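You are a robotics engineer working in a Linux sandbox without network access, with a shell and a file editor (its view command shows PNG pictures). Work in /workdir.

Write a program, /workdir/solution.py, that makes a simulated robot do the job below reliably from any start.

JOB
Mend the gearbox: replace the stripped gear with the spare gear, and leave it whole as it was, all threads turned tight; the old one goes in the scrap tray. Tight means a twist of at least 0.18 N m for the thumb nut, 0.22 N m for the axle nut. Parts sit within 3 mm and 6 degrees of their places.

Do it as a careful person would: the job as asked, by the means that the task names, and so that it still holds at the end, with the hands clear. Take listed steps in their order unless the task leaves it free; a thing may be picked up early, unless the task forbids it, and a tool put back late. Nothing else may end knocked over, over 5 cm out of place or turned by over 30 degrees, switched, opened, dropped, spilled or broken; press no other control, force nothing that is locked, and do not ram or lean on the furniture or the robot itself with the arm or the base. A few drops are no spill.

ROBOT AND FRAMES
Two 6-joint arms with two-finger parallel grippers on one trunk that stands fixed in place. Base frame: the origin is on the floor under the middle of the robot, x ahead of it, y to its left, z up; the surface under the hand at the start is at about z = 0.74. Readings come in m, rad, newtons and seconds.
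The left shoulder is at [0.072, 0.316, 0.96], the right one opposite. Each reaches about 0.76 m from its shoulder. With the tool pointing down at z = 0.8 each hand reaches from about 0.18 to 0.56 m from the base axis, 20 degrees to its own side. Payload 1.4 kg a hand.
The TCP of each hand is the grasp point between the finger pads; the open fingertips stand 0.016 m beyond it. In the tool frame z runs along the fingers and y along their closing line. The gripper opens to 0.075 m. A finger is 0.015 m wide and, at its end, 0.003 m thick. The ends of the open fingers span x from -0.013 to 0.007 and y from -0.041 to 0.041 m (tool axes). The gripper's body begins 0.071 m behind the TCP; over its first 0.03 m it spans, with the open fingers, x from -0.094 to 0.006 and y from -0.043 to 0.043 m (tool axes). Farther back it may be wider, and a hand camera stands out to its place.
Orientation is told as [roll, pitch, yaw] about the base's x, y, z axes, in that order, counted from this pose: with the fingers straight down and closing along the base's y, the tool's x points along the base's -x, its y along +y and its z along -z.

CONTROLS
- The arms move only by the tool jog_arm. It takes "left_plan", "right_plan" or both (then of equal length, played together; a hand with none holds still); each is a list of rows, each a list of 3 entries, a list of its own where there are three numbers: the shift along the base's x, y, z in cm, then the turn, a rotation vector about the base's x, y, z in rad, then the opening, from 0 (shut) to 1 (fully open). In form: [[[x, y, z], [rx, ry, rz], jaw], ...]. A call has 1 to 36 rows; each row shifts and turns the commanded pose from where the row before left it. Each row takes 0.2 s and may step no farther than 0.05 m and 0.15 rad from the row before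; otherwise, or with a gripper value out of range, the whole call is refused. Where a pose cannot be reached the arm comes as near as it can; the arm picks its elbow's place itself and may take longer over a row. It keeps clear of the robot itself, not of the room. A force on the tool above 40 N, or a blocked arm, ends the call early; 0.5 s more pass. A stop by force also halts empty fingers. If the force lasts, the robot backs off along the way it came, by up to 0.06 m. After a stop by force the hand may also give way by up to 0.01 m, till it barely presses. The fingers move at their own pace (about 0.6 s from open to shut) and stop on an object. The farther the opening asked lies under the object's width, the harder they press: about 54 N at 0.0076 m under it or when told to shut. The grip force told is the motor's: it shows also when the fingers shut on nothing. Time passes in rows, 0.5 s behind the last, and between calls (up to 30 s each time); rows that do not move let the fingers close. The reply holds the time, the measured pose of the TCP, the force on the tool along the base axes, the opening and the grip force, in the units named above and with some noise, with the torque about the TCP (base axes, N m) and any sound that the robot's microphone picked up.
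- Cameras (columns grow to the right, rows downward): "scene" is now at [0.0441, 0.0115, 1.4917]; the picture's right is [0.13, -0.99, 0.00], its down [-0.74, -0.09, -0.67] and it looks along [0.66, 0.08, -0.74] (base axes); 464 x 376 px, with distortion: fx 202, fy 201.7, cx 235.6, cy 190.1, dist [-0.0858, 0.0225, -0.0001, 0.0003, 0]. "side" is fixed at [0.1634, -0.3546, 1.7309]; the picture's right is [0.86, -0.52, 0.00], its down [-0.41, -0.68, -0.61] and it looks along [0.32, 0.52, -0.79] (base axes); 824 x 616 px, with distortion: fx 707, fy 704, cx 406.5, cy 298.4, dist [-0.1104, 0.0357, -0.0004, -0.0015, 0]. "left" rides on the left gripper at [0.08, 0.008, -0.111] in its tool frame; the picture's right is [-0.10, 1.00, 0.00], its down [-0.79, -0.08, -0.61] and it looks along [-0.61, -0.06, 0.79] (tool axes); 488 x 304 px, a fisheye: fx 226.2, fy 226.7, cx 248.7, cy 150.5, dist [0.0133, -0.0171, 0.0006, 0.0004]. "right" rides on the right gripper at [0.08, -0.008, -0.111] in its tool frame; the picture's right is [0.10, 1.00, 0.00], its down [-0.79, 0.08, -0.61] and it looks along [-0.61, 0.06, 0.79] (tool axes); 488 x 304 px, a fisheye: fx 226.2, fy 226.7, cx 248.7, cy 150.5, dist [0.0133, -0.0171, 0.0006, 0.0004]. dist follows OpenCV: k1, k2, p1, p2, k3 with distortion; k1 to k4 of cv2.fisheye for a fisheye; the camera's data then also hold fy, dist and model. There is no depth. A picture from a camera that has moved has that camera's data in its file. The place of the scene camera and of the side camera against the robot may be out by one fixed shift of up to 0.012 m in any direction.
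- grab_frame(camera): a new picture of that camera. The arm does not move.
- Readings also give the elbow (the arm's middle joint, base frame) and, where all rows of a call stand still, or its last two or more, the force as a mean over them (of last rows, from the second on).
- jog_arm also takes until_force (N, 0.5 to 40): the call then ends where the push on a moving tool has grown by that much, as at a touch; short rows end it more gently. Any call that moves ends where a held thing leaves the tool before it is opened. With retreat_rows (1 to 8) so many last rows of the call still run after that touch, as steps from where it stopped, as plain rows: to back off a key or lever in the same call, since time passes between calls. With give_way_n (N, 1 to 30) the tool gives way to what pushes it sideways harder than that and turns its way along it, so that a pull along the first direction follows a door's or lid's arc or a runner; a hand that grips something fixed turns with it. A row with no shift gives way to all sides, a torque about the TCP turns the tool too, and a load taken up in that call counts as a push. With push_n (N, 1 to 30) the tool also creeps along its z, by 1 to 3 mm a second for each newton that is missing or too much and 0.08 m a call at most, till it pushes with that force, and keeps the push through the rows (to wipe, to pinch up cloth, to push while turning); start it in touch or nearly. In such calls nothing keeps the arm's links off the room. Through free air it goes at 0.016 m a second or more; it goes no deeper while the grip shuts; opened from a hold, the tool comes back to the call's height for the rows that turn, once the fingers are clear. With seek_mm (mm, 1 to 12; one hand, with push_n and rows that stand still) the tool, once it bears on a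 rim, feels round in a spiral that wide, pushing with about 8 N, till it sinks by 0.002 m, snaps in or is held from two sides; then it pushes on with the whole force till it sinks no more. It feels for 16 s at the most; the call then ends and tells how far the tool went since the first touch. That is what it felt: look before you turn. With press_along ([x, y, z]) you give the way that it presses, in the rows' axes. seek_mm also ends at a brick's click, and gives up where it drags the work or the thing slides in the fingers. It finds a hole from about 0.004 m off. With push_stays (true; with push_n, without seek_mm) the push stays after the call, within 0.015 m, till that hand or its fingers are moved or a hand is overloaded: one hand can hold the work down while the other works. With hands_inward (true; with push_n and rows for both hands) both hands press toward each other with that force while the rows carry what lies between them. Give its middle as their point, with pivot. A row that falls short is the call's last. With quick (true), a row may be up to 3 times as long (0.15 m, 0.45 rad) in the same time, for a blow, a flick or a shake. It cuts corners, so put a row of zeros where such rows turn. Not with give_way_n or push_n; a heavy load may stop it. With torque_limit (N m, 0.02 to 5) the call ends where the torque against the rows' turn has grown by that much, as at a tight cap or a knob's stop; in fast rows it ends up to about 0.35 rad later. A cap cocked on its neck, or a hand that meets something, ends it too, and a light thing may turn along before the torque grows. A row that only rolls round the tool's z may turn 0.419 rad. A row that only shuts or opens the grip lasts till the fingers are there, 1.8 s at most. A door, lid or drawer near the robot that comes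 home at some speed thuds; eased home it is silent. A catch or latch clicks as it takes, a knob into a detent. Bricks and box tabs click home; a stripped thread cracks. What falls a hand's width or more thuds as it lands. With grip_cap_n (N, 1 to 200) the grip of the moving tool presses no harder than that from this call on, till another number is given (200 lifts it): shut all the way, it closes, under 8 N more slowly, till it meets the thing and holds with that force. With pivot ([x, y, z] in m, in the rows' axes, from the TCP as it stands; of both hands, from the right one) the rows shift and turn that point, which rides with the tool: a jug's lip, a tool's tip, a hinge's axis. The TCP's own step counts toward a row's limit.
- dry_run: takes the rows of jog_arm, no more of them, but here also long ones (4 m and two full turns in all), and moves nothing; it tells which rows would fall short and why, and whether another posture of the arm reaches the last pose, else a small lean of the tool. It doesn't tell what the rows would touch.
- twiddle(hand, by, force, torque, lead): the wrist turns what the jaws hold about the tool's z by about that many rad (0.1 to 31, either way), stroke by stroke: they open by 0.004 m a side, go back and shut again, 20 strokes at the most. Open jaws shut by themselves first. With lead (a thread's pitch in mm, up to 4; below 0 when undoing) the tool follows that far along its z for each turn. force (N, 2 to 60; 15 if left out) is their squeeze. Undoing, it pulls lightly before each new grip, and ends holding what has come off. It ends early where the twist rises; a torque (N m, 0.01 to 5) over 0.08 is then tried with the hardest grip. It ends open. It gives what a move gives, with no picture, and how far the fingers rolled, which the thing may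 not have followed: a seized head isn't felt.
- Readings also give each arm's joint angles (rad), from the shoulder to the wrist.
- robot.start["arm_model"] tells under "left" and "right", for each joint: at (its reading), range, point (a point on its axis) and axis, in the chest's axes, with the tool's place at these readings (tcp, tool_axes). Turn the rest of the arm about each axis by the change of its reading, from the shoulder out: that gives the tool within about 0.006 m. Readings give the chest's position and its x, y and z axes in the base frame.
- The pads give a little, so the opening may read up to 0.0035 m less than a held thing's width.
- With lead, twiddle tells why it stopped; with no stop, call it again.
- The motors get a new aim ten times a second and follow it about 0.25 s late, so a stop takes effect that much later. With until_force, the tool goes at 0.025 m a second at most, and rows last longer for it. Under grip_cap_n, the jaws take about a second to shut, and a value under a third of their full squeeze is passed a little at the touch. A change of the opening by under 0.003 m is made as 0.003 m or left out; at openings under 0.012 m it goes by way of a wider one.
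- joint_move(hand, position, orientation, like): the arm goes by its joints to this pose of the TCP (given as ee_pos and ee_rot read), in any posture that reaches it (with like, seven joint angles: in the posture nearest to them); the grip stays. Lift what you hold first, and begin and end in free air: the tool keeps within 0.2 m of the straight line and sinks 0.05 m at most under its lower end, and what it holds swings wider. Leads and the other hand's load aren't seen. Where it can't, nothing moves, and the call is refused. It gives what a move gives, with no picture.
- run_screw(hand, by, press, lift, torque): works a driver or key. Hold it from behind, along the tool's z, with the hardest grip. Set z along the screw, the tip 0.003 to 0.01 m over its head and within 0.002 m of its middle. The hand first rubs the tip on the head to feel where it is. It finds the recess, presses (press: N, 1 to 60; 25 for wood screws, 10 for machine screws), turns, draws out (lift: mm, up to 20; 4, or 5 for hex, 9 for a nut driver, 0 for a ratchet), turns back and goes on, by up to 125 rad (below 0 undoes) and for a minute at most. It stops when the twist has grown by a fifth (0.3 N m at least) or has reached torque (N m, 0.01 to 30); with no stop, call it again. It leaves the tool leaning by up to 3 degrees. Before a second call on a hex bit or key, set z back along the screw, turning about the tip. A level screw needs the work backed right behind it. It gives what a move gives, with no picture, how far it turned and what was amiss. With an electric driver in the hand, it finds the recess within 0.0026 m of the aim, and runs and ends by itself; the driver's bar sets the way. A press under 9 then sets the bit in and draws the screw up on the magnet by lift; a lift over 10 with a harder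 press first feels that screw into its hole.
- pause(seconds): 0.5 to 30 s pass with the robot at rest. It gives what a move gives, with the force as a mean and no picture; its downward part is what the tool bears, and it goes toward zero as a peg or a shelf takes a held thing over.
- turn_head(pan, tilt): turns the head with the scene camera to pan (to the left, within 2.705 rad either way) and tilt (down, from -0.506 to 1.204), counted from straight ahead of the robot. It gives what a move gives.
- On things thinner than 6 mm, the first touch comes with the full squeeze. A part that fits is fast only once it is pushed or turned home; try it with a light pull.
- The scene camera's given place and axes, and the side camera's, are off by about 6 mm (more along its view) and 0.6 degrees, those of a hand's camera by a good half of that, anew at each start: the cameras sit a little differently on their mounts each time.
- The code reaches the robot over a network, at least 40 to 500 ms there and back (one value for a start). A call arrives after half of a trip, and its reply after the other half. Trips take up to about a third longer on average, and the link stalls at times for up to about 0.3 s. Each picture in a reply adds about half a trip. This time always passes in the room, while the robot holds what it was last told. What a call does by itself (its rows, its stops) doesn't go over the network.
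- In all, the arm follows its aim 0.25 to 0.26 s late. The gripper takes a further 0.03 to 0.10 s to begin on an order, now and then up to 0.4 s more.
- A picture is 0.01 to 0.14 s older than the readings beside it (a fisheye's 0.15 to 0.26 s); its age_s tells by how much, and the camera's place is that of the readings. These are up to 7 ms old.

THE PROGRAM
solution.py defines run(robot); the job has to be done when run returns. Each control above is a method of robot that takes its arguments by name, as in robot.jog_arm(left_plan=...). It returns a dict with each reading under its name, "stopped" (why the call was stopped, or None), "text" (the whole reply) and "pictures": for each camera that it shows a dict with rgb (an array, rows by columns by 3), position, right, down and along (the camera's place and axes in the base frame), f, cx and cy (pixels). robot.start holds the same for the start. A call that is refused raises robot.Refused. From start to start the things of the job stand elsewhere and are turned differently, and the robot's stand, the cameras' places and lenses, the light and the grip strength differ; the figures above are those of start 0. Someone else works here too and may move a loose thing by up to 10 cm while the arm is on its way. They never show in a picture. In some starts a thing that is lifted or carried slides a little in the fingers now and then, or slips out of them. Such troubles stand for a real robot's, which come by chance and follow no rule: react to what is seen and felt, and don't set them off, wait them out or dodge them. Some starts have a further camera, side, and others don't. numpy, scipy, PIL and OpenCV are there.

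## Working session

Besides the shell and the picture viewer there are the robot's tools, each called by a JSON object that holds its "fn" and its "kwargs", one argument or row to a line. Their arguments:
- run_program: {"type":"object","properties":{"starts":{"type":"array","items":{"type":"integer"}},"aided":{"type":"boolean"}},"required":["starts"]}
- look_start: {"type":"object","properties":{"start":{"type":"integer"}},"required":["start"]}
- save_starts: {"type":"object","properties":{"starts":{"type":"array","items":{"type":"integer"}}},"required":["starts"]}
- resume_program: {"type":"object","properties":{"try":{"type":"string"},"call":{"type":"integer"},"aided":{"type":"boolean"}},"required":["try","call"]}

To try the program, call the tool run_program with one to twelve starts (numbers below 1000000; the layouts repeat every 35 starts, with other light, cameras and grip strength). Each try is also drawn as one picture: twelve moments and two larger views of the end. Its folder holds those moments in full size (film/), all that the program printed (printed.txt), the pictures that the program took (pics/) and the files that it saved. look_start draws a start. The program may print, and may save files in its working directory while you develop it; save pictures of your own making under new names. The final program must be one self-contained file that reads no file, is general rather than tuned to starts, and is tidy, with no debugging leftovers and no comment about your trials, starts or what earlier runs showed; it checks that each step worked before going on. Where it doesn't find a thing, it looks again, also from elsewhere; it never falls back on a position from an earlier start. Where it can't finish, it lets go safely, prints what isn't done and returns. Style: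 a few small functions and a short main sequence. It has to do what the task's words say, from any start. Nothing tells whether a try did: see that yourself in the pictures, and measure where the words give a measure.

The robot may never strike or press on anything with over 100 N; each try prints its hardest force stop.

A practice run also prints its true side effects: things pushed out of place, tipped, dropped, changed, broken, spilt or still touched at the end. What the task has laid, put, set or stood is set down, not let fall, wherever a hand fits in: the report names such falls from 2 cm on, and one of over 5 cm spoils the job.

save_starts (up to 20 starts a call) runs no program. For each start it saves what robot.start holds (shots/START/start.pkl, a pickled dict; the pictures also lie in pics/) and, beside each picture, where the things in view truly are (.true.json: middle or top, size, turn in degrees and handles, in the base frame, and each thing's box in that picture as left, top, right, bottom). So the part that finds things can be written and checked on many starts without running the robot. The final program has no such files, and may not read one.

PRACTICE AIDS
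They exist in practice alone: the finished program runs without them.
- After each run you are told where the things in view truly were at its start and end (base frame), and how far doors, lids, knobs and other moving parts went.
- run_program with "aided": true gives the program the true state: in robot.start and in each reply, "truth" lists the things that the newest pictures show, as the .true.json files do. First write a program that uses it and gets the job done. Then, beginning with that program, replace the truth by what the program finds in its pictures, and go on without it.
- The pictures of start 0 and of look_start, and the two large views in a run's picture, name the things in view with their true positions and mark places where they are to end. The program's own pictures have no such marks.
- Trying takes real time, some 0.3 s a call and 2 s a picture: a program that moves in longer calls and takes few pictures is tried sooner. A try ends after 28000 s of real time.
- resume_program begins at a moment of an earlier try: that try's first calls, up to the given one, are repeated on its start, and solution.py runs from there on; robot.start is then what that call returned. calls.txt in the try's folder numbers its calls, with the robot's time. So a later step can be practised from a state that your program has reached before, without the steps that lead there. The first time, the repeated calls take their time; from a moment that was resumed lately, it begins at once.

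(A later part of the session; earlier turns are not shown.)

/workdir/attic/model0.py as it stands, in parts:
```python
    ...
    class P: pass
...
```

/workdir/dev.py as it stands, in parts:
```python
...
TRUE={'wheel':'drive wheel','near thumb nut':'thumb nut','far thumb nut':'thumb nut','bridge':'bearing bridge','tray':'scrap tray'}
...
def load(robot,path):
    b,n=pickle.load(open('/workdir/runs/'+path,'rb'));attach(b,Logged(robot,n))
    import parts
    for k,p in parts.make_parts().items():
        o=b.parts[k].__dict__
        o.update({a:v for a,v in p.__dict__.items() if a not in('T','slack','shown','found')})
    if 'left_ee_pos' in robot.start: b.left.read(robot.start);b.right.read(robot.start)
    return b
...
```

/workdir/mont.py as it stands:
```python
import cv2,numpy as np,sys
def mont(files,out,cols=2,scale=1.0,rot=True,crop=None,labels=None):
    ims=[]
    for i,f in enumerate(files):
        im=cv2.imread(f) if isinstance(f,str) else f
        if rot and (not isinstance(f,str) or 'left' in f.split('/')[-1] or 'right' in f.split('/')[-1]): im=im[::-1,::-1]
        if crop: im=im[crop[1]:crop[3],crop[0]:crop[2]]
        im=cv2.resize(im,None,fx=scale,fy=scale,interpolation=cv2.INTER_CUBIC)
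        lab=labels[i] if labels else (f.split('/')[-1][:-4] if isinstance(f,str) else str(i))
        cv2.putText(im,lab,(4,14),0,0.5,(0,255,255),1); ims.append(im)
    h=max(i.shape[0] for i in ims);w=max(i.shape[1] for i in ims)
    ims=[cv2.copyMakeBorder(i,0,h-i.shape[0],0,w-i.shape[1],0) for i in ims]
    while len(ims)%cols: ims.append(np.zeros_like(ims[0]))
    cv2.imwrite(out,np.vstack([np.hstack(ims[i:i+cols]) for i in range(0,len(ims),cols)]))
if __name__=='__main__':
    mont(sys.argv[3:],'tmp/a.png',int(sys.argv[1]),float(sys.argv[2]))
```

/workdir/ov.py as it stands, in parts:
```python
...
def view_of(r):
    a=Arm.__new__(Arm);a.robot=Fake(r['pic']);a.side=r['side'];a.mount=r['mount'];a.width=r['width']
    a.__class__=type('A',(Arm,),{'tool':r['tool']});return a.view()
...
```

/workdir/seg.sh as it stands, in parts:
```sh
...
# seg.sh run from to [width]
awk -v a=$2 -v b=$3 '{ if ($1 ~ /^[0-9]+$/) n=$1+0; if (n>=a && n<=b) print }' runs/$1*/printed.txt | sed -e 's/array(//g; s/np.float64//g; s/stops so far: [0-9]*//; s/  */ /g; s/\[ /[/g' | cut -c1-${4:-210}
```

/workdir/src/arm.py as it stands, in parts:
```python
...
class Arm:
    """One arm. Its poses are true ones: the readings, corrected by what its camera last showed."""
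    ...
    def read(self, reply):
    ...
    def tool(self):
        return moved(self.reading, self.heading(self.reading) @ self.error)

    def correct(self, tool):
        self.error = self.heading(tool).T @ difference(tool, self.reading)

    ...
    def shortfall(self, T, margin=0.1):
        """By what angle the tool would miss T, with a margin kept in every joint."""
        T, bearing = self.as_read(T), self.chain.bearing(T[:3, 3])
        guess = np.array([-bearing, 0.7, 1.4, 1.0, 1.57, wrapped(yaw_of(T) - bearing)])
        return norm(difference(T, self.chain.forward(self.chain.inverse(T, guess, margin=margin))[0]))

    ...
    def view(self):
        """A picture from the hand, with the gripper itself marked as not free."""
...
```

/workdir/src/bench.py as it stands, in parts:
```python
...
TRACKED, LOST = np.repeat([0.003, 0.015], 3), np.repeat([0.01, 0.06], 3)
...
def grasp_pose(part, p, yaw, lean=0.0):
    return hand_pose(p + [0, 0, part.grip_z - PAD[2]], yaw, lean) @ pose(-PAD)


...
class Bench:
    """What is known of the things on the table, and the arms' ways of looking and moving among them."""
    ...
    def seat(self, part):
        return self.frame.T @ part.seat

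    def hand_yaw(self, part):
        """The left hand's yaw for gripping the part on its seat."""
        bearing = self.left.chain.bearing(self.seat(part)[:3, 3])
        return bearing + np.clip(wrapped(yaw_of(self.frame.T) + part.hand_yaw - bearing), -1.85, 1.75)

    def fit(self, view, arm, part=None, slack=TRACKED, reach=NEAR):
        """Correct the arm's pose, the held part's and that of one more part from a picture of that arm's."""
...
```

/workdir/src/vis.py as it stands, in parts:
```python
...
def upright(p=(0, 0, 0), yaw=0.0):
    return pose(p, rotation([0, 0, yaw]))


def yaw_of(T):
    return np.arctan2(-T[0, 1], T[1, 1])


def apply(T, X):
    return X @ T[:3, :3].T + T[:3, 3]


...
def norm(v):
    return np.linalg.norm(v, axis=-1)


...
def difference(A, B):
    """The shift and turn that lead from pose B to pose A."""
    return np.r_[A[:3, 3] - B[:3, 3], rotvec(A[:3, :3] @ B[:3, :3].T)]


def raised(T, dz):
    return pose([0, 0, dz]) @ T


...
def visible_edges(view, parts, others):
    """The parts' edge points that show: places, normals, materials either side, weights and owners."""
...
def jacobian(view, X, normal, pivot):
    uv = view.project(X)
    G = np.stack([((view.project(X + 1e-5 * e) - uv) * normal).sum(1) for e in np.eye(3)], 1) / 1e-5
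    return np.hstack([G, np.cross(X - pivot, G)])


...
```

```bash
cd /workdir; sed -n '598,640p' runs/026_start41/printed.txt | sed -e 's/array(//g; s/np.float64//g; s/stops so far: [0-9]*//; s/  */ /g; s/\[ /[/g' | cut -c1-230
```

```text
>> put_on wheel
704 t1824 move l tcp [-36.6 -40.4 202.7] yaw 0 miss [3.4 -0.4 2.7] F [2.2 -1.1 1. ] w 74.9 
706 t1825 fit l err [0.8 -0.6 1.6 18. -7.2 55.9] box 0.69 
>> fetch wheel
707 t1830 move l tcp [-124. -188. 74.3] yaw -40 miss [-1.9 -0.7 -1.7] F [-2.4 3.1 0.6] w 56.2 
>> sight wheel
709 t1831 fit l err [-1.3 1.1 0.7 29.1 -3.9 47.5] box 0.7 
709 t1831 fit l err [-1.4 1.1 -0.2 33.8 -7.7 46.6] box 0.7 wheel 523/0.75 ([334.3, 62.5]), -131) [([335., 62., 758.]), 140.0, 0)]
709 t1831 fit l err [-1.5 1.1 -0.2 33.8 -7.7 46.6] box 0.7 wheel 523/0.75 ([334.3, 62.5]), -131) [([335., 62., 758.]), 140.0, 0)]
<< sight True 
710 t1835 move l tcp [-121.9 -185.6 40.1] yaw -41 miss [0.7 1.8 -0.9] F [0. -0.4 1.3] w 56.2 
711 t1836 nudge [-0.7 -1.8] tcp [-121.8 -188. 40.4] yaw -41
712 t1838 grip 0 w 37.1 tcp [-121.9 -188.2 40.4] yaw -41 
713 t1840 move l at [333.6 63.4 759.7] miss [-0.5 1. -5.3] F [1. -0.2 -3.4] w 37.1 
>> lower_onto
714 t1847 move l off [-0.5 2.5 67.4 6.9 9.5 6.8] miss [-0.1 2.2 -5. ] F [3.3 0.1 -1.8] w 37.1 
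716 t1848 fit l err [2.7 -0.2 0.5 34.6 6.2 57.3] box 0.6 wheel 482/0.85 hand [0.2 -0.2 40.3] [-1.1 4.2] off [2.6 2.1 67.6 15. 15.5 17.2] [([459., 254., 921.]), -89.0, 1)]
 hold wheel 482/0.85 [0.2 -0.2 40.3] [-1. 4.4] at [459.5 252. 903.6] 1 [([459., 254., 921.]), -89.0, 1)]
717 t1851 move l off [-0.7 3.6 56.7 10.9 13.5 -31.5] miss [-0.2 3.2 -3.7] F [4.5 -0.7 -0.7] w 37.1 
718 t1851 fit l err [2. 2.6 -0.4 31.2 9. 57.7] box 0.64 wheel 482/0.84 hand [0.2 -0.2 40.3] [-1.3 4.5] off [-1.2 6.4 55.8 7.4 16.4 -30.6] [([455., 256., 910.]), -92.0, 1)]
719 t1853 move l off [-2.9 1.2 53. 5.2 16.7 -39.9] miss [-2.2 1. -2.8] F [3.5 0.7 -0.6] w 37.1 
720 t1855 move l off [-2.7 2.2 53.1 5.7 15.2 -39. ] miss [-2.1 1.9 -2.7] F [1.8 -0.7 -1.8] w 37.1 
721 t1857 move l off [-1.4 1.7 38. 5.8 6.7 -39.1] miss [-1.1 1.4 -1.1] F [1.1 0.7 -0.8] w 37.1 
722 t1860 move l off [-1.1 0.2 28.4 -0.5 9.4 -39.7] miss [-0.7 0.2 4.4] F [1.1 1. 7.3] w 37.1 
723 t1862 move l off [-2.5 0.6 30.3 0.3 11.3 -39.8] miss [-2. 0.6 -4.1] F [1.6 0.6 -3.9] w 37.1 
724 t1863 move l off [-1.3 0.8 30.1 1.7 6.9 -39.5] miss [-1. 0.7 -1.3] F [2.7 0.2 -1.3] w 37.1 
725 t1863 fit l err [2.1 3.6 0.1 30.1 8.4 57. ] box 0.61 wheel 481/0.84 hand [0.2 -0.1 40.2] [-2.5 3.7] off [-1.2 1.6 30.7 -0.7 7.2 -40. ] [([455., 252., 884.]), -92.0, 0)]
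726 t1865 nudge [1.2 -1.6] off [-0.9 1.3 30.1 -3.4 7.5 -40.2]
727 t1866 nudge [0.9 -1.3] off [-0.9 1.3 30. -3.5 7.6 -40.1]
728 t1869 move l off [-0.3 -0.2 11.3 6.1 7.3 -39. ] miss [-0.1 -0.5 -4.7] F [1.3 0.7 -0.5] w 37.1 
729 t1871 move l off [-0.3 1.9 -0.8 -1.8 9.4 -32.8] miss [0.1 2. 1.9] F [0.4 0.2 5.2] w 37.1 
731 t1874 grip 56 w 56.2 off [-0.3 1.5 -0.3 -0. 9. -33.4] 
732 t1876 move l tcp [0.6 1.1 164.9] yaw 88 miss [0.5 -0.4 1. ] F [-0.1 0.3 -2.6] w 56.2 
>> height_on_pin wheel
733 t1876 fit l err [2.1 3.3 0. 25.9 -4.2 57.2] box 0.26 
733 t1876 fit l err [2. 3.6 -0.3 20.3 -5.2 56.6] box 0.26 
<< height_on_pin 1.7761398034443765e-05 
checkpoint put_on wheel 733
 real time 02:40:57 ('wheel', [456.9, 249.9, 836. ]), [([456., 250., 854.]), -92.0, 0)])
>> put_on spacer
>> fetch spacer
734 t1883 move l tcp [-20.6 132.7 52. ] yaw 13 miss [-0.8 2.6 -1. ] F [0.4 -0.1 1. ] w 50.0 
>> sight spacer
```

```bash
cd /workdir; cat > tmp/play3.py <<'E'
import sys,pickle,glob;sys.path.insert(0,'/workdir/src');sys.path.insert(0,'/workdir')
from bench import *
from dev import TRUE
np.set_printoptions(precision=1,suppress=True,linewidth=220)
class Rb: pass
r=Rb();r.start=pickle.load(open('/workdir/shots/0/start.pkl','rb'))
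H={'wheel':18.25,'bridge':5,'output gear':38.6,'spare gear':14.4,'stripped gear':14.4,'spacer':4.5,'axle nut':9.4,'near thumb nut':7.5,'far thumb nut':7.5}
for run in sys.argv[1:]:
    log,views=pickle.load(open(glob.glob(f'/workdir/runs/{run}*/log.pkl')[0],'rb'))
    a=Arm(r,'left');reading={};way={};w=np.zeros(6);q=a.q
    for e in log:
        n,name,k,rep=pickle.loads(e)
        if 'left_ee_pos' in rep and (name=='jog_arm' and 'left_plan' in k):
            a.read(rep);w=np.where(abs(a.q-q)>.003,np.sign(a.q-q),w);q=a.q
        reading[n]=a.reading;way[n]=w
    for v in views:
        if v['side']!='left' or v['n']<25: continue
        G=v['poses']['frame'];p=(v['tool']-G)[:3,3]
        if norm(p[:2])>.04 and v['held'] not in ('wheel','bridge') or abs(abs(yaw_of(v['tool']))-1.57)>.5: continue
        sh=sum(v['found'][m][0] for m in v['mounted']);f=sum(v['found'][m][0]*v['found'][m][1] for m in v['mounted'])/(sh+1e-9)
        d=difference(v['tool'],reading[v['n']])*1e3;s=''
        if v['held']:
            c=apply(v['poses'][v['held']],np.array([0,0,H[v['held']]/1e3]));t=[np.array(t['centre']) for t in v['truth'] or [] if t['name']==TRUE.get(v['held'],v['held']) and 'centre' in t]
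            if t: s='true err %s'%(d[:3]-min([(c-x)*1e3 for x in t],key=norm))
        print(v['n'],'%12s'%v['held'],p*1e3,round(np.degrees(yaw_of(v['tool']))),'%d/%.2f'%(sh,f),d,''.join('-0+'[int(x)+1] for x in way[v['n']]),s)
    print(G[:3,3]*1e3)
E
python3 tmp/play3.py 026_start36
```

```text
32         None [  1.7  -3.4 185.8] -110 865/0.60 [-0.1 -0.1  2.7  5.5 -5.6  1.3] ++---- 
40         None [  2.1  -1.7 161.8] -110 757/0.62 [-0.  -3.3  1.3  1.1 -3.  -4. ] +-+-+- 
47         None [ -0.    2.4 165. ] -110 742/0.63 [-0.2 -3.2  1.3  1.2 -2.  -4.1] +-+-+- 
54         None [  0.8  -0.9 164.2] -110 755/0.62 [-0.1 -3.1  1.1  2.  -2.7 -4.7] +-+-+- 
60         None [  0.1  -0.7 164.9] -109 751/0.62 [-0.3 -3.7  1.3  0.6 -3.3 -3.9] +-+-+- 
66         None [ -0.    1.1 163.8] -110 730/0.62 [ 0.  -3.4  1.   0.8 -2.9 -4.3] +-+-+- 
72         None [ -0.9  -0.6 166.2] -109 745/0.59 [-0.2 -3.5  1.4  1.2 -2.8 -4.8] +-+-+- 
78         None [  0.8   0.7 166.2] -110 735/0.62 [-0.1 -3.4  1.1  1.1 -3.2 -5.2] +-+-+- 
84         None [  0.5  -1.3 167. ] -110 746/0.62 [-0.1 -3.5  1.4  1.6 -4.4 -4.1] +-+-+- 
90         None [ -0.5   2.6 167.8] -110 728/0.64 [-0.3 -2.8  1.4  3.2 -3.8 -5. ] +-+-+- 
104         None [  1.2   2.1 173.9] 91 691/0.76 [-0.7  0.6  1.4  7.1 -0.5  3.9] ++-++- 
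119         None [ -1.5   0.6 161.9] 90 704/0.78 [-0.8 -1.   1.5  9.7 -0.8 -6.4] -+-+++ 
134         None [ -0.    1.4 162. ] 90 178/0.67 [-1.  -0.3  0.3  3.3  2.9 -4.2] -+-+++ 
337         None [  0.3 -31.3 105.3] -89 556/0.64 [ 0.6 -0.1  2.1  4.7 -9.1  2.6] +--++- 
351         None [  2.8  -0.4 118.7] 90 537/0.63 [-0.3 -2.1  1.6  6.7 -1.2 -4.1] -+-+++ 
440  output gear [ -0.5   4.8 207.9] 90 251/0.73 [-2.3  1.9 -0.3 13.3 -2.7  1.2] ++-+++ true err [-1.2  2.  -0.8]
442  output gear [ -1.3   5.4 197.2] 90 256/0.73 [ -3.6   1.7   0.6  11.2 -10.1   1.7] +++-++ true err [-1.9  1.1 -0.2]
449  output gear [ -0.4   2.1 178. ] 90 270/0.71 [ -4.1  -0.    1.1   6.5 -17.4  -1.6] +---++ true err [-1.1  1.  -0.7]
453  output gear [ -1.1   4.  175.2] 91 265/0.70 [ -3.6  -0.1   0.6   5.2 -15.2  -2.3] --+-++ true err [-1.   0.1 -0.4]
461  output gear [ -1.8   1.7 140.6] 89 278/0.70 [ -1.9   0.2   1.9  12.5 -24.5   0.6] ++-+-- true err [-0.5  1.6  0.4]
466  output gear [ -1.9   1.5 133.8] 89 280/0.71 [ -2.6  -2.2   1.   13.2 -21.1  -6.9] -+-+-+ true err [-0.9 -1.5 -0. ]
473  output gear [ -0.1   0.8 118.2] 90 302/0.71 [-0.9 -0.9  1.9 15.2 -6.7 -0.5] +-+-++ true err [-1.2  0.8  0.3]
481         None [ -1.    0.9 118.1] 90 470/0.51 [-0.6 -0.6  0.6 15.4 -4.7  0.7] +--+-+ 
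498       bridge [ -4.5 -32.5 177.3] -89 68/0.76 [ 2.9  2.3 -0.2  6.1 -5.  -3.4] -+-++- true err [ 1.8 -1.7  1.1]
500       bridge [ -1.2 -33.2 169.5] -90 50/0.86 [ 1.2  2.7 -0.2  5.3  6.4 -5.6] --+--- true err [ 0.4 -1.4  1. ]
509       bridge [ -2.2 -33.1 105.3] -91 185/0.45 [ -0.3   1.7  -2.1   9.2  -9.6 -18.9] --+-+- true err [ 0.4 -0.6  1. ]
517         None [ -1.6 -30.4 110.1] -89 482/0.38 [ 0.9  0.6  1.4 -2.4 -5.9  0.1] ---+-- 
1209        wheel [ -2.3   0.2 207.8] 91 176/0.60 [-2.2 -2.5 -0.6 -4.6 -1.9 -0.3] +-++++ true err [-1.7  2.7 -0.5]
1211        wheel [  0.   -0.3 194.3] 91 168/0.62 [-1.7 -4.3  0.4 -8.8 -6.9  1.7] +++-+- true err [-0.6  2.2  1. ]
1218        wheel [ -0.4   0.5 174.6] 90 170/0.63 [-2.4 -4.5 -1.4 -8.9 -4.3 -1.7] +-+--+ true err [-2.   2.1 -0.1]
1222        wheel [ -0.4   1.2 175.4] 91 171/0.63 [-2.1 -3.9 -0.6 -8.3 -3.8 -0.9] +----+ true err [-1.6  2.1  0.9]
1228        wheel [ -1.3  -1.1 171.5] 90 158/0.64 [ -1.9  -4.4  -0.4 -13.8  -6.6  -1.7] ++---- true err [-1.4  2.1  1. ]
1234        wheel [ -1.   -0.9 168.1] 90 161/0.63 [ -1.6  -5.8  -0.3 -15.3  -7.7  -5.2] +-+-+- true err [-1.3  0.4  0.5]
1240        wheel [ -1.8  -1.  169.4] 91 164/0.64 [ -1.4  -7.2  -0.8 -15.3  -5.4  -7.1] --+-+- true err [-1.3 -0.9  0.7]
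1246        wheel [ -1.9  -1.1 167.9] 91 160/0.64 [ -1.6  -7.5  -0.1 -15.3  -6.3  -6.9] -+--+- true err [-1.4 -1.1  0.9]
1252        wheel [ -1.1  -2.6 168.8] 91 161/0.63 [ -1.9  -6.1   0.  -10.8  -6.6  -2.9] +-+-+- true err [-0.7  1.5  1.1]
1258        wheel [ -0.3  -1.4 169.9] 92 163/0.62 [ -1.7  -7.1  -0.6 -13.5  -6.2  -6.5] +-+--+ true err [-1.2 -0.4  0.4]
1264        wheel [ -0.6  -2.4 168.4] 90 156/0.63 [ -1.8  -7.1   0.2 -13.3  -7.1  -1.6] +---+- true err [-1.1  0.6  0.6]
1270        wheel [ -0.7  -2.2 169.8] 91 160/0.64 [ -1.4  -6.7   0.2 -14.5  -8.3  -5.7] +---++ true err [-0.5  0.7  1.3]
1276        wheel [ -0.5  -2.2 168.4] 90 158/0.62 [ -1.5  -8.6  -0.5 -16.6  -5.1  -5.4] --+-+- true err [-0.7 -1.1 -0.1]
1282        wheel [ -0.   -2.4 168. ] 90 156/0.62 [ -1.9  -7.4   0.4 -14.2  -6.8  -3.3] ++-+++ true err [-1.5  0.3  1.2]
1288        wheel [ -1.3  -2.6 168. ] 91 152/0.64 [ -1.7  -7.5  -0.7 -15.1  -7.2  -4.9] +-+-++ true err [-1.2  0.3  0. ]
1294        wheel [ -0.1  -1.4 167.2] 91 157/0.62 [ -1.4  -7.8  -0.3 -19.8  -7.8  -4.8] -+-+++ true err [-0.8 -1.   1.2]
1300        wheel [ -0.   -3.  168.3] 91 159/0.60 [ -1.8  -6.2  -0.5 -14.5  -3.5  -0.1] +-+-++ true err [-1.6  1.9 -0.1]
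1330        wheel [ -0.8   2.9 203.5] 91 180/0.63 [-1.6 -0.5 -0.4 -3.6  0.6 -1.1] +-++++ true err [-1.6  1.3 -0.1]
1332        wheel [  0.1   0.5 192.6] 96 168/0.61 [-1.4 -0.6 -0.6 -7.5  1.3 -2.9] +-+-++ true err [-1.5  1.6 -0.4]
1340        wheel [ -0.6   1.1 163.9] 97 160/0.58 [ -1.7  -0.7  -0.9 -11.9  -6.5  -4.4] +---++ true err [-1.3  0.9  1. ]
1344        wheel [ -0.5  -0.2 162.7] 97 160/0.56 [ -2.2  -0.5  -1.1 -20.2  -7.6  -2.9] +---++ true err [-0.9  1.6  1. ]
1352         None [ -2.7  -2.5 161.6] 97 454/0.22 [ -1.5  -2.9  -2.  -31.7 -10.5  -0.7] ---+-+ 
1363       spacer [ -3.4   2.1 185.9] 90 617/0.77 [-0.   0.8  1.3  7.3 -3.8 -5.8] -+-+-+ true err [-0.4  1.6  0. ]
1365       spacer [  1.2   3.3 175.2] 90 636/0.78 [-0.4 -0.9  1.2  9.1  1.6 -9.8] -++--+ true err [-0.5  0.8 -2.6]
1371       spacer [  0.8   3.3 156.1] 90 616/0.78 [-0.8 -1.1  0.1  7.4  2.4 -9.7] ------ true err [-1.4  1.  -2.4]
1378         None [  0.1   3.3 179.8] 90 714/0.72 [ 0.3  0.6 -0.1  6.6 -1.6 -6.6] ---+-- 
1387     axle nut [ -4.6   1.6 182.5] 114 613/0.74 [ -0.3  -0.9   1.2  11.8  -2.7 -10.9] +--+-+ true err [-0.7 -0.8  1.6]
1389     axle nut [  0.1   0.1 171.8] 115 628/0.73 [-1.1  0.1  1.5  7.7 -1.5 -6.4] ++--++ true err [-1.1 -0.   1.3]
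1396         None [  2.4   0.1 168.6] 115 632/0.73 [-1.3  0.4  0.6  5.7  2.6 -5.8] --+-++ 
1403         None [  0.1  -0.2 168.5] 115 628/0.72 [-1.4  0.7  0.3  8.2  2.4 -6.3] --+-++ 
1409         None [ -0.2   0.2 166.4] 115 631/0.72 [-1.2  0.9  0.2 11.1  4.5 -5.6] --+--+ 
1415         None [ -0.1  -0.4 165.4] 115 631/0.72 [-1.2  1.   0.5 11.5  4.7 -4.8] --+--+ 
1421         None [ -0.    0.2 165.8] 115 630/0.72 [-1.3  1.4  0.4  9.4  4.1 -5.5] --+--+ 
1425         None [  0.7   0.  164.1] 114 633/0.74 [-1.2  1.1  0.4 10.3  3.5 -6.1] --+--+ 
1433         None [  1.5   0.7 167.1] 115 632/0.73 [-1.3  0.9  0.5 13.4  3.6 -5.4] --++-+ 
1439         None [  0.3   0.3 163.2] 115 634/0.72 [-1.4  1.1  0.5 10.   4.8 -4.5] --+--+ 
1443         None [ -0.2  -1.4 163.7] 115 632/0.72 [-0.9  0.2  0.5  6.6  1.8 -7.4] +-+--+ 
1451         None [  5.9  -0.5 166.6] 115 639/0.73 [-1.   0.3  0.7  4.8  2.  -3.7] +--+++ 
1458         None [  0.2   1.4 162.7] 114 635/0.74 [-1.4  1.1  0.4  9.5  4.1 -5.5] -++--+ 
1464         None [ -0.2  -0.8 161.3] 115 637/0.74 [-1.5  1.   0.5 11.9  4.4 -6. ] --+--+ 
1468         None [ -0.1  -0.5 161.6] 115 636/0.72 [-1.3  0.7  0.5 10.3  2.9 -5.8] --+--+ 
1476         None [  4.    0.9 163.4] 115 638/0.71 [-1.4  0.9  0.5  8.4  3.3 -4.2] +-++-+ 
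1481         None [  0.5   0.2 161.4] 115 640/0.74 [-1.5  0.9  0.5 12.4  5.1 -5.8] --+--+ 
1490         None [ -1.5  -1.5 187.8] 108 684/0.68 [-0.5 -0.2  0.3 10.   0.7 -5.5] ---+-+ 
[457.1 349.6 740. ]
```

```bash
cd /workdir; cat > tmp/tinfo.py <<'E'
import sys,pickle,glob;sys.path.insert(0,'/workdir');sys.path.insert(0,'/workdir/src')
from ov import *
np.set_printoptions(precision=1,suppress=True,linewidth=220)
class Rb: pass
r=Rb();r.start=pickle.load(open('/workdir/shots/0/start.pkl','rb'))
log,views=pickle.load(open(glob.glob(f'/workdir/runs/026_start36/log.pkl')[0],'rb'))
V={v['n']:v for v in views}
b=Bench(r);P=b.parts
order=['frame','pinion','spare gear','output gear','bridge','far thumb nut','near thumb nut','wheel']
for name,n,hs in(('wheel',1218,(0,.031,.062)),('bridge',500,(.022,.034,.094))):
  part=P[name];view=view_of(V[n]);print(name)
  for ax in((.457,.25),(.457,.4),(.507,.15),(.507,.25),(.507,.35)):
    b.frame.T=upright([*ax,.74])
    print(ax,*['%d:%s'%(y,(np.array([b.left.shortfall(grasp_pose(part,b.seat(part)[:3,3]+[0,0,h],np.radians(y)),.04) for h in hs])*1e3).round().astype(int)) for y in(-90,-60,-30,0,30,60,90)])
  mounted=[P[k] for k in order[:order.index(name)]]
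  for p in mounted: p.T=b.seat(p)
  for y in(-90,-60,-45,-30,0,30,45,60,90) if name=='wheel' else(-90,90):
    out=[]
    for h in hs:
        part.T=raised(b.seat(part),h);tool=grasp_pose(part,part.T[:3,3],np.radians(y));view.T=tool@V[n]['mount']
        X,nn,sides,w,_=visible_edges(view,mounted,[part]);J=jacobian(view,X,nn,part.T[:3,3])
        C=np.linalg.inv((J.T*w*.5)@J/1.36+np.diag(TRACKED**-2));out.append('%d %s'%(w.sum(),np.sqrt(np.diag(C))[[0,1,2]]*1e3))
    print('  yaw',y,*out)
E
python3 tmp/tinfo.py
```

```text
wheel
(0.457, 0.25) -90:[0 0 0] -60:[0 0 0] -30:[0 0 0] 0:[0 0 0] 30:[0 0 0] 60:[0 0 0] 90:[0 0 0]
(0.457, 0.4) -90:[0 0 0] -60:[0 0 0] -30:[0 0 0] 0:[0 0 0] 30:[0 0 0] 60:[0 0 0] 90:[0 0 0]
(0.507, 0.15) -90:[ 0  0 58] -60:[  0  50 110] -30:[ 28  81 141] 0:[ 24  76 136] 30:[ 0 39 99] 60:[ 0  0 44] 90:[0 0 0]
(0.507, 0.25) -90:[0 0 0] -60:[ 0  0 33] -30:[ 0  6 70] 0:[ 0 15 79] 30:[ 0  0 57] 60:[ 0  0 12] 90:[0 0 0]
(0.507, 0.35) -90:[0 0 0] -60:[ 0  0 12] -30:[ 0  0 57] 0:[ 0 15 79] 30:[ 0  6 70] 60:[ 0  0 33] 90:[0 0 0]
  yaw -90 315 [0.1 0.2 0.4] 263 [0.3 0.3 0.8] 257 [0.4 0.6 1.1]
  yaw -60 311 [0.2 0.2 0.6] 261 [0.4 0.4 0.9] 259 [0.5 0.6 1.2]
  yaw -45 335 [0.2 0.2 0.5] 252 [0.4 0.3 0.8] 269 [0.5 0.5 1. ]
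  yaw -30 316 [0.2 0.2 0.4] 254 [0.4 0.4 0.6] 232 [0.6 0.5 0.8]
  yaw 0 327 [0.3 0.1 0.4] 288 [0.5 0.4 0.6] 258 [0.6 0.5 0.7]
  yaw 30 334 [0.3 0.1 0.5] 300 [0.4 0.5 0.6] 262 [0.6 0.6 0.8]
  yaw 45 273 [0.3 0.2 0.7] 249 [0.5 0.5 0.6] 267 [0.7 0.6 0.8]
  yaw 60 236 [0.2 0.3 0.7] 216 [0.4 0.5 0.8] 256 [0.5 0.5 0.9]
  yaw 90 181 [0.1 0.5 0.9] 171 [0.4 0.8 1.1] 174 [0.5 1.  1.3]
bridge
(0.457, 0.25) -90:[0 0 0] -60:[0 0 0] -30:[0 0 0] 0:[0 0 0] 30:[0 0 0] 60:[0 0 0] 90:[0 0 0]
(0.457, 0.4) -90:[0 0 0] -60:[0 0 0] -30:[0 0 0] 0:[0 0 0] 30:[0 0 0] 60:[0 0 0] 90:[0 0 0]
(0.507, 0.15) -90:[ 0  0 49] -60:[  0   9 104] -30:[ 27  55 132] 0:[ 48  86 123] 30:[ 0  0 80] 60:[ 0  0 20] 90:[0 0 0]
(0.507, 0.25) -90:[0 0 0] -60:[0 0 2] -30:[ 0  0 37] 0:[ 0  0 42] 30:[ 0  0 15] 60:[0 0 0] 90:[0 0 0]
(0.507, 0.35) -90:[0 0 0] -60:[0 0 0] -30:[0 0 5] 0:[ 0  0 22] 30:[0 0 9] 60:[0 0 0] 90:[0 0 0]
  yaw -90 217 [0.2 0.3 0.7] 174 [0.2 0.4 1. ] 48 [1.6 2.4 3. ]
  yaw 90 121 [0.2 1.  1. ] 113 [0.2 1.5 1.3] 48 [1.6 2.6 2.9]
```

```bash
cd /workdir; python3 ov.py 026_start36 2 2 1218,1340,500,509
```

```text
(no output)
```

View /workdir/tmp/a.png

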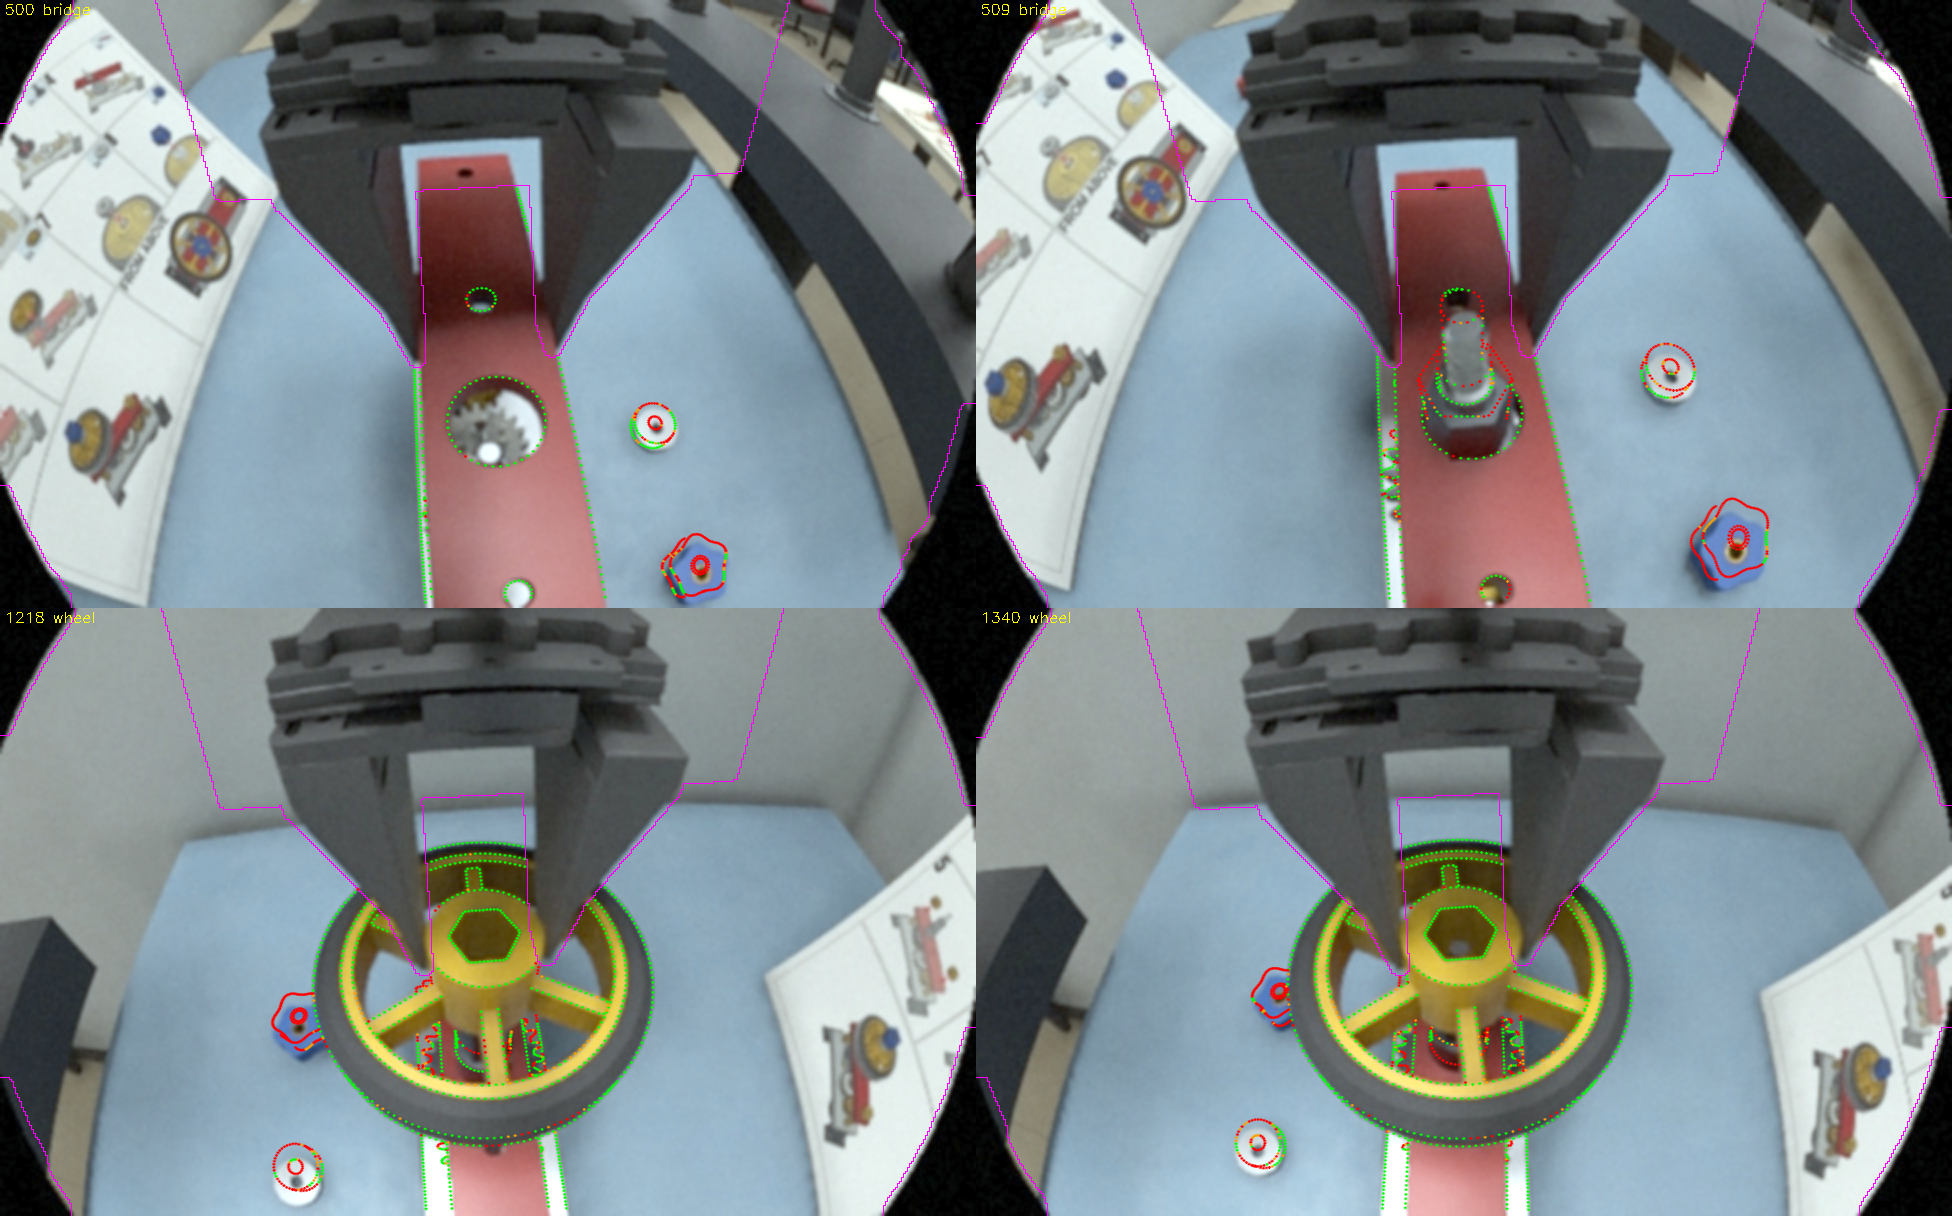

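```bash
cd /workdir; cat > tmp/replay4.py <<'E'
import sys,pickle,glob;sys.path.insert(0,'/workdir');sys.path.insert(0,'/workdir/src')
from ov import *
import bench as B
from dev import TRUE
np.set_printoptions(precision=1,suppress=True,linewidth=220)
class Rb: pass
r=Rb();r.start=pickle.load(open('/workdir/shots/0/start.pkl','rb'))
H={'wheel':18.25,'bridge':5,'output gear':38.6,'spare gear':14.4}
run=sys.argv[1]
log,views=pickle.load(open(glob.glob(f'/workdir/runs/{run}*/log.pkl')[0],'rb'))
b=Bench(r);a=b.left;P=b.parts;reading={}
for e in log:
    n,name,k,rep=pickle.loads(e)
    if 'left_ee_pos' in rep and (name=='joint_move' and k['hand']=='left' or 'left_plan' in k): a.read(rep)
    reading[n]=a.reading
del log
G=views[-1]['poses']['frame'];gt=np.round(G[:3,3]*1e3/[1,50,1])*[1,50,1];gt[0]=457 if gt[0]<480 else 507;off=G[:3,3]*1e3-gt
fam={};mine={}
for v in views:
    if v['side']!='left' or v['n']<30: continue
    a.reading=reading[v['n']];a.mount=v['mount'];a.correct(v['tool']);logged=a.error
    for k,T in v['poses'].items(): P[k].T=T
    b.mounted=[P[k] for k in v['mounted']];b.held=P[v['held']] if v['held'] else None
    if b.held: b.in_hand=inv(v['tool'])@b.held.T
    parked=[k for k,T in v['poses'].items() if T is not None and abs(T[2,3]-.74)<1e-4 and k not in('frame','tray','spare gear',v['held'])]
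    mine={k:mine.get(k,P[k].T) for k in parked}
    for k in H:
        p=P[k if k!='spare gear' else 'stripped gear']
        if not b.held and p in b.mounted and k not in fam and norm((v['tool']-raised(grasp_pose(p,b.seat(p)[:3,3],0),.025))[:3,3])<.008 and abs(yaw_of(v['tool'])-b.hand_yaw(p))<.1 and p is b.mounted[-1] : fam[k]=logged
    if v['held'] in H and v['held'] in fam and norm((b.held.T-b.seat(b.held))[:2,3])<.015:
        t=[np.array(t['centre']) for t in v['truth'] or [] if t['name']==TRUE.get(v['held'],v['held']) and 'centre' in t]
        if not t: continue
        err=lambda T:(apply(T,np.array([0,0,H[v['held']]/1e3]))-t[0])*1e3-off
        out=[err(b.held.T)];ih=b.in_hand;view=view_of(v)
        for marks,slack in((0,[.002,.002,.001,.007,.007,.007]),(1,[.002,.002,.001,.007,.007,.007]),(1,[.0012,.0012,.0007,.005,.005,.005])):
            for k,T in v['poses'].items(): P[k].T=T
            for k in mine: P[k].T=mine[k]
            b.parked=[P[k] for k in mine]*marks;a.error=fam[v['held']];b.in_hand=ih
            b.fit(view,a,None,np.array(slack));out.append(err(b.held.T))
        print(v['n'],'%11s h%3d'%(v['held'],(b.held.T-b.seat(b.held))[2,3]*1e3),*['%18s'%o for o in out],flush=True)
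    elif mine and (v['n']%3==0 or v['held']):
        for k in mine: P[k].T=mine[k]
        b.parked=[P[k] for k in mine];b.fit(view_of(v),a)
        for k in mine: mine[k]=P[k].T
E
(python3 tmp/replay4.py 026_start36 > tmp/o1.txt 2>&1 &  python3 tmp/replay4.py 026_start41 > tmp/o2.txt 2>&1; wait); cat tmp/o1.txt; echo; cat tmp/o2.txt
```

```text
409  spare gear h 53   [ 0.5 -0.4 -0.3]   [ 0.6 -0.5 -0.6]   [ 0.5 -0.5 -0.6]   [ 0.6 -0.5 -0.7]
411  spare gear h 43   [ 0.6 -0.6 -1.2]   [ 0.7 -0.6 -1.3]   [ 0.5 -0.5 -1. ]   [ 0.6 -0.6 -1.1]
440 output gear h118   [-1.2  0.3  0.5]   [-0.5  0.   0.8]   [-0.6  0.3  0.7]   [-0.4 -0.1  0.6]
442 output gear h107   [-1.8  1.1  0.8]   [-0.2  0.8  1. ]   [-0.3  0.9  0.8]      [0.  0.8 0.8]
449 output gear h 88   [-3.  -0.5  1.7]   [-1.2 -1.2  2. ]   [-1.1 -1.1  1.8]   [-0.7 -1.1  1.8]
453 output gear h 85   [-2.7  0.3  1. ]   [-0.5 -0.2  1.3]   [-0.7  0.2  1. ]   [-0.5 -0.   1. ]
461 output gear h 50   [-1.5 -1.   1.5]   [ 0.7 -1.1  1.4]   [ 0.8 -1.1  1.2]   [ 0.9 -1.1  1.1]
466 output gear h 43   [-1.7 -0.3  1. ]   [-0.2 -0.2  0.9]   [ 0.  -0.   0.6]      [0.1 0.1 0.6]
473 output gear h 27   [ 0.3 -1.3  1.6]   [ 0.2 -1.4  1.4]   [ 0.3 -1.2  1.2]   [ 0.3 -1.2  1.2]
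498      bridge h 98   [ 1.   4.5 -1.3]   [-0.3 -0.5  0.2]   [-0.1  0.   0.4]   [-0.1  0.1  0.3]
500      bridge h 90   [ 0.7  4.6 -1.2]   [-1.   0.5  0.3]   [-1.   0.1  0.2]   [-0.9  0.3  0.2]
509      bridge h 28   [-0.8  2.7 -3.1]   [-0.7 -1.  -0.3]   [-0.5 -0.9 -0. ]   [-0.3 -0.7  0.2]
1209       wheel h 69   [-0.5 -4.8 -0.1]      [0.2 0.1 0.8]   [-0.1  0.   0.3]   [ 0.  -0.3  0.5]
1211       wheel h 55   [-1.2 -6.  -0.6]   [-0.3 -0.1  0.3]   [-0.8 -0.1 -0.3]   [-0.5 -0.6 -0.1]
1218       wheel h 37   [-0.4 -6.2 -1.2]   [ 0.1 -0.3  0.7]   [-0.2 -0.6  0.2]   [-0.1 -0.8  0.5]
1222       wheel h 37   [-0.5 -5.5 -1.5]      [0.  0.1 0.1]   [-0.3  0.1 -0.4]   [-0.2 -0.2 -0.2]
1228       wheel h 33   [-0.6 -6.1 -1.4]   [-0.1  0.   0.3]   [-0.3 -0.1 -0. ]   [-0.2 -0.3  0. ]
1234       wheel h 30   [-0.3 -5.8 -0.8]   [ 0.3 -0.1  0.7]   [ 0.1 -0.1  0.3]   [ 0.1 -0.2  0.3]
1240       wheel h 31   [-0.2 -5.9 -1.5]   [ 0.3 -0.1 -0. ]   [ 0.1 -0.1 -0.4]   [ 0.1 -0.1 -0.2]
1246       wheel h 29   [-0.3 -6.  -1. ]      [0.2 0.1 0.3]      [ 0. -0.  0.]   [ 0.1  0.1 -0.1]
1252       wheel h 30   [-1.2 -7.2 -1.1]   [-0.6 -0.5  0.1]   [-0.9 -0.4 -0.4]   [-0.8 -0.6 -0.3]
1258       wheel h 32   [-0.6 -6.2 -1. ]   [-0.1  0.3  0.5]   [-0.4  0.3  0.2]   [-0.3  0.2  0.3]
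1264       wheel h 30   [-0.7 -7.2 -0.5]   [-0.3 -0.1  0.7]   [-0.5 -0.2  0.4]   [-0.4 -0.3  0.4]
1270       wheel h 31   [-0.9 -7.  -1.1]   [-0.5 -0.2  0.1]   [-0.7 -0.3 -0.2]   [-0.6 -0.4 -0.3]
1276       wheel h 30   [-0.9 -7.  -0.5]   [-0.5 -0.2  0.9]   [-0.7 -0.2  0.5]   [-0.7 -0.1  0.6]
1282       wheel h 29   [-0.4 -7.3 -0.8]   [-0.  -0.   0.4]   [-0.3  0.  -0. ]   [-0.1 -0.1 -0.1]
1288       wheel h 30   [-0.5 -7.4 -0.7]   [-0.1 -0.3  0.8]   [-0.4 -0.3  0.4]   [-0.3 -0.4  0.5]
1294       wheel h 29   [-0.6 -6.4 -1.5]   [-0.1  0.2  0.1]   [-0.3  0.1 -0.2]   [-0.2  0.2 -0.3]
1300       wheel h 30   [-0.3 -7.6 -0.4]   [ 0.  -0.4  1.1]   [-0.3 -0.4  0.6]   [-0.2 -0.7  0.8]
1330       wheel h 67   [ 0.  -1.4 -0.3]   [ 0.1 -2.2  0.3]      [0.1 0.8 0.2]      [0.1 0.3 0.4]
1332       wheel h 56   [ 0.  -1.8 -0.2]   [ 0.2 -0.   1.2]   [-0.   0.1  0.8]   [ 0.  -0.3  1. ]
1340       wheel h 28   [-0.4 -1.2 -1.9]   [-0.1 -0.6 -0.4]   [-0.2  0.6 -0.3]   [-0.1  0.3 -0.2]
1344       wheel h 27   [-1.3 -1.7 -2.1]   [-1.1 -2.6 -0.4]   [-1.1  0.4 -0.1]   [-1.   0.1 -0. ]

383  spare gear h 55   [ 0.4 -0.4 -0.2]   [ 0.4 -0.5 -0.3]   [ 0.5 -0.5 -0.4]   [ 0.5 -0.5 -0.5]
385  spare gear h 43   [ 0.6 -0.8 -0.8]   [ 0.7 -0.9 -1. ]   [ 0.7 -0.9 -1. ]   [ 0.7 -0.9 -1. ]
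405 output gear h114   [-2.1 -5.3  1.3]   [-0.2  1.2  0.2]   [-0.4  1.5  0. ]   [-0.3  1.3  0.1]
407 output gear h105   [-1.9 -1.1  1. ]   [-0.2  1.4  0.4]   [-0.4  1.7  0.1]   [-0.4  1.5  0.1]
432      bridge h101   [ 3.3 -1.8 -1. ]   [-0.6  0.4  1.2]   [-0.6 -0.1  1.1]   [-0.5  0.3  1.1]
434      bridge h 92   [ 3.5 -0.1 -0.9]   [-0.3  2.6  1.3]   [-0.3  0.7  1. ]   [-0.1  1.5  1.1]
443      bridge h 32   [ 0.3 -4.5 -5.9]      [0.6 1.2 1.2]      [0.6 0.5 0.5]      [0.6 0.7 0.6]
716       wheel h 67   [ 0.9 -2.2  0.9]      [0.7 1.7 0.9]      [0.7 1.7 0.9]      [0.5 1.6 0.9]
718       wheel h 56      [1.1 0.2 0.1]      [0.8 0.9 0.4]      [0.8 0.9 0.3]      [0.6 0.9 0.5]
725       wheel h 30   [ 1.  -0.4  0.9]   [ 0.6 -0.2  1.1]      [0.5 0.1 0.8]   [ 0.4 -0.1  0.9]
```

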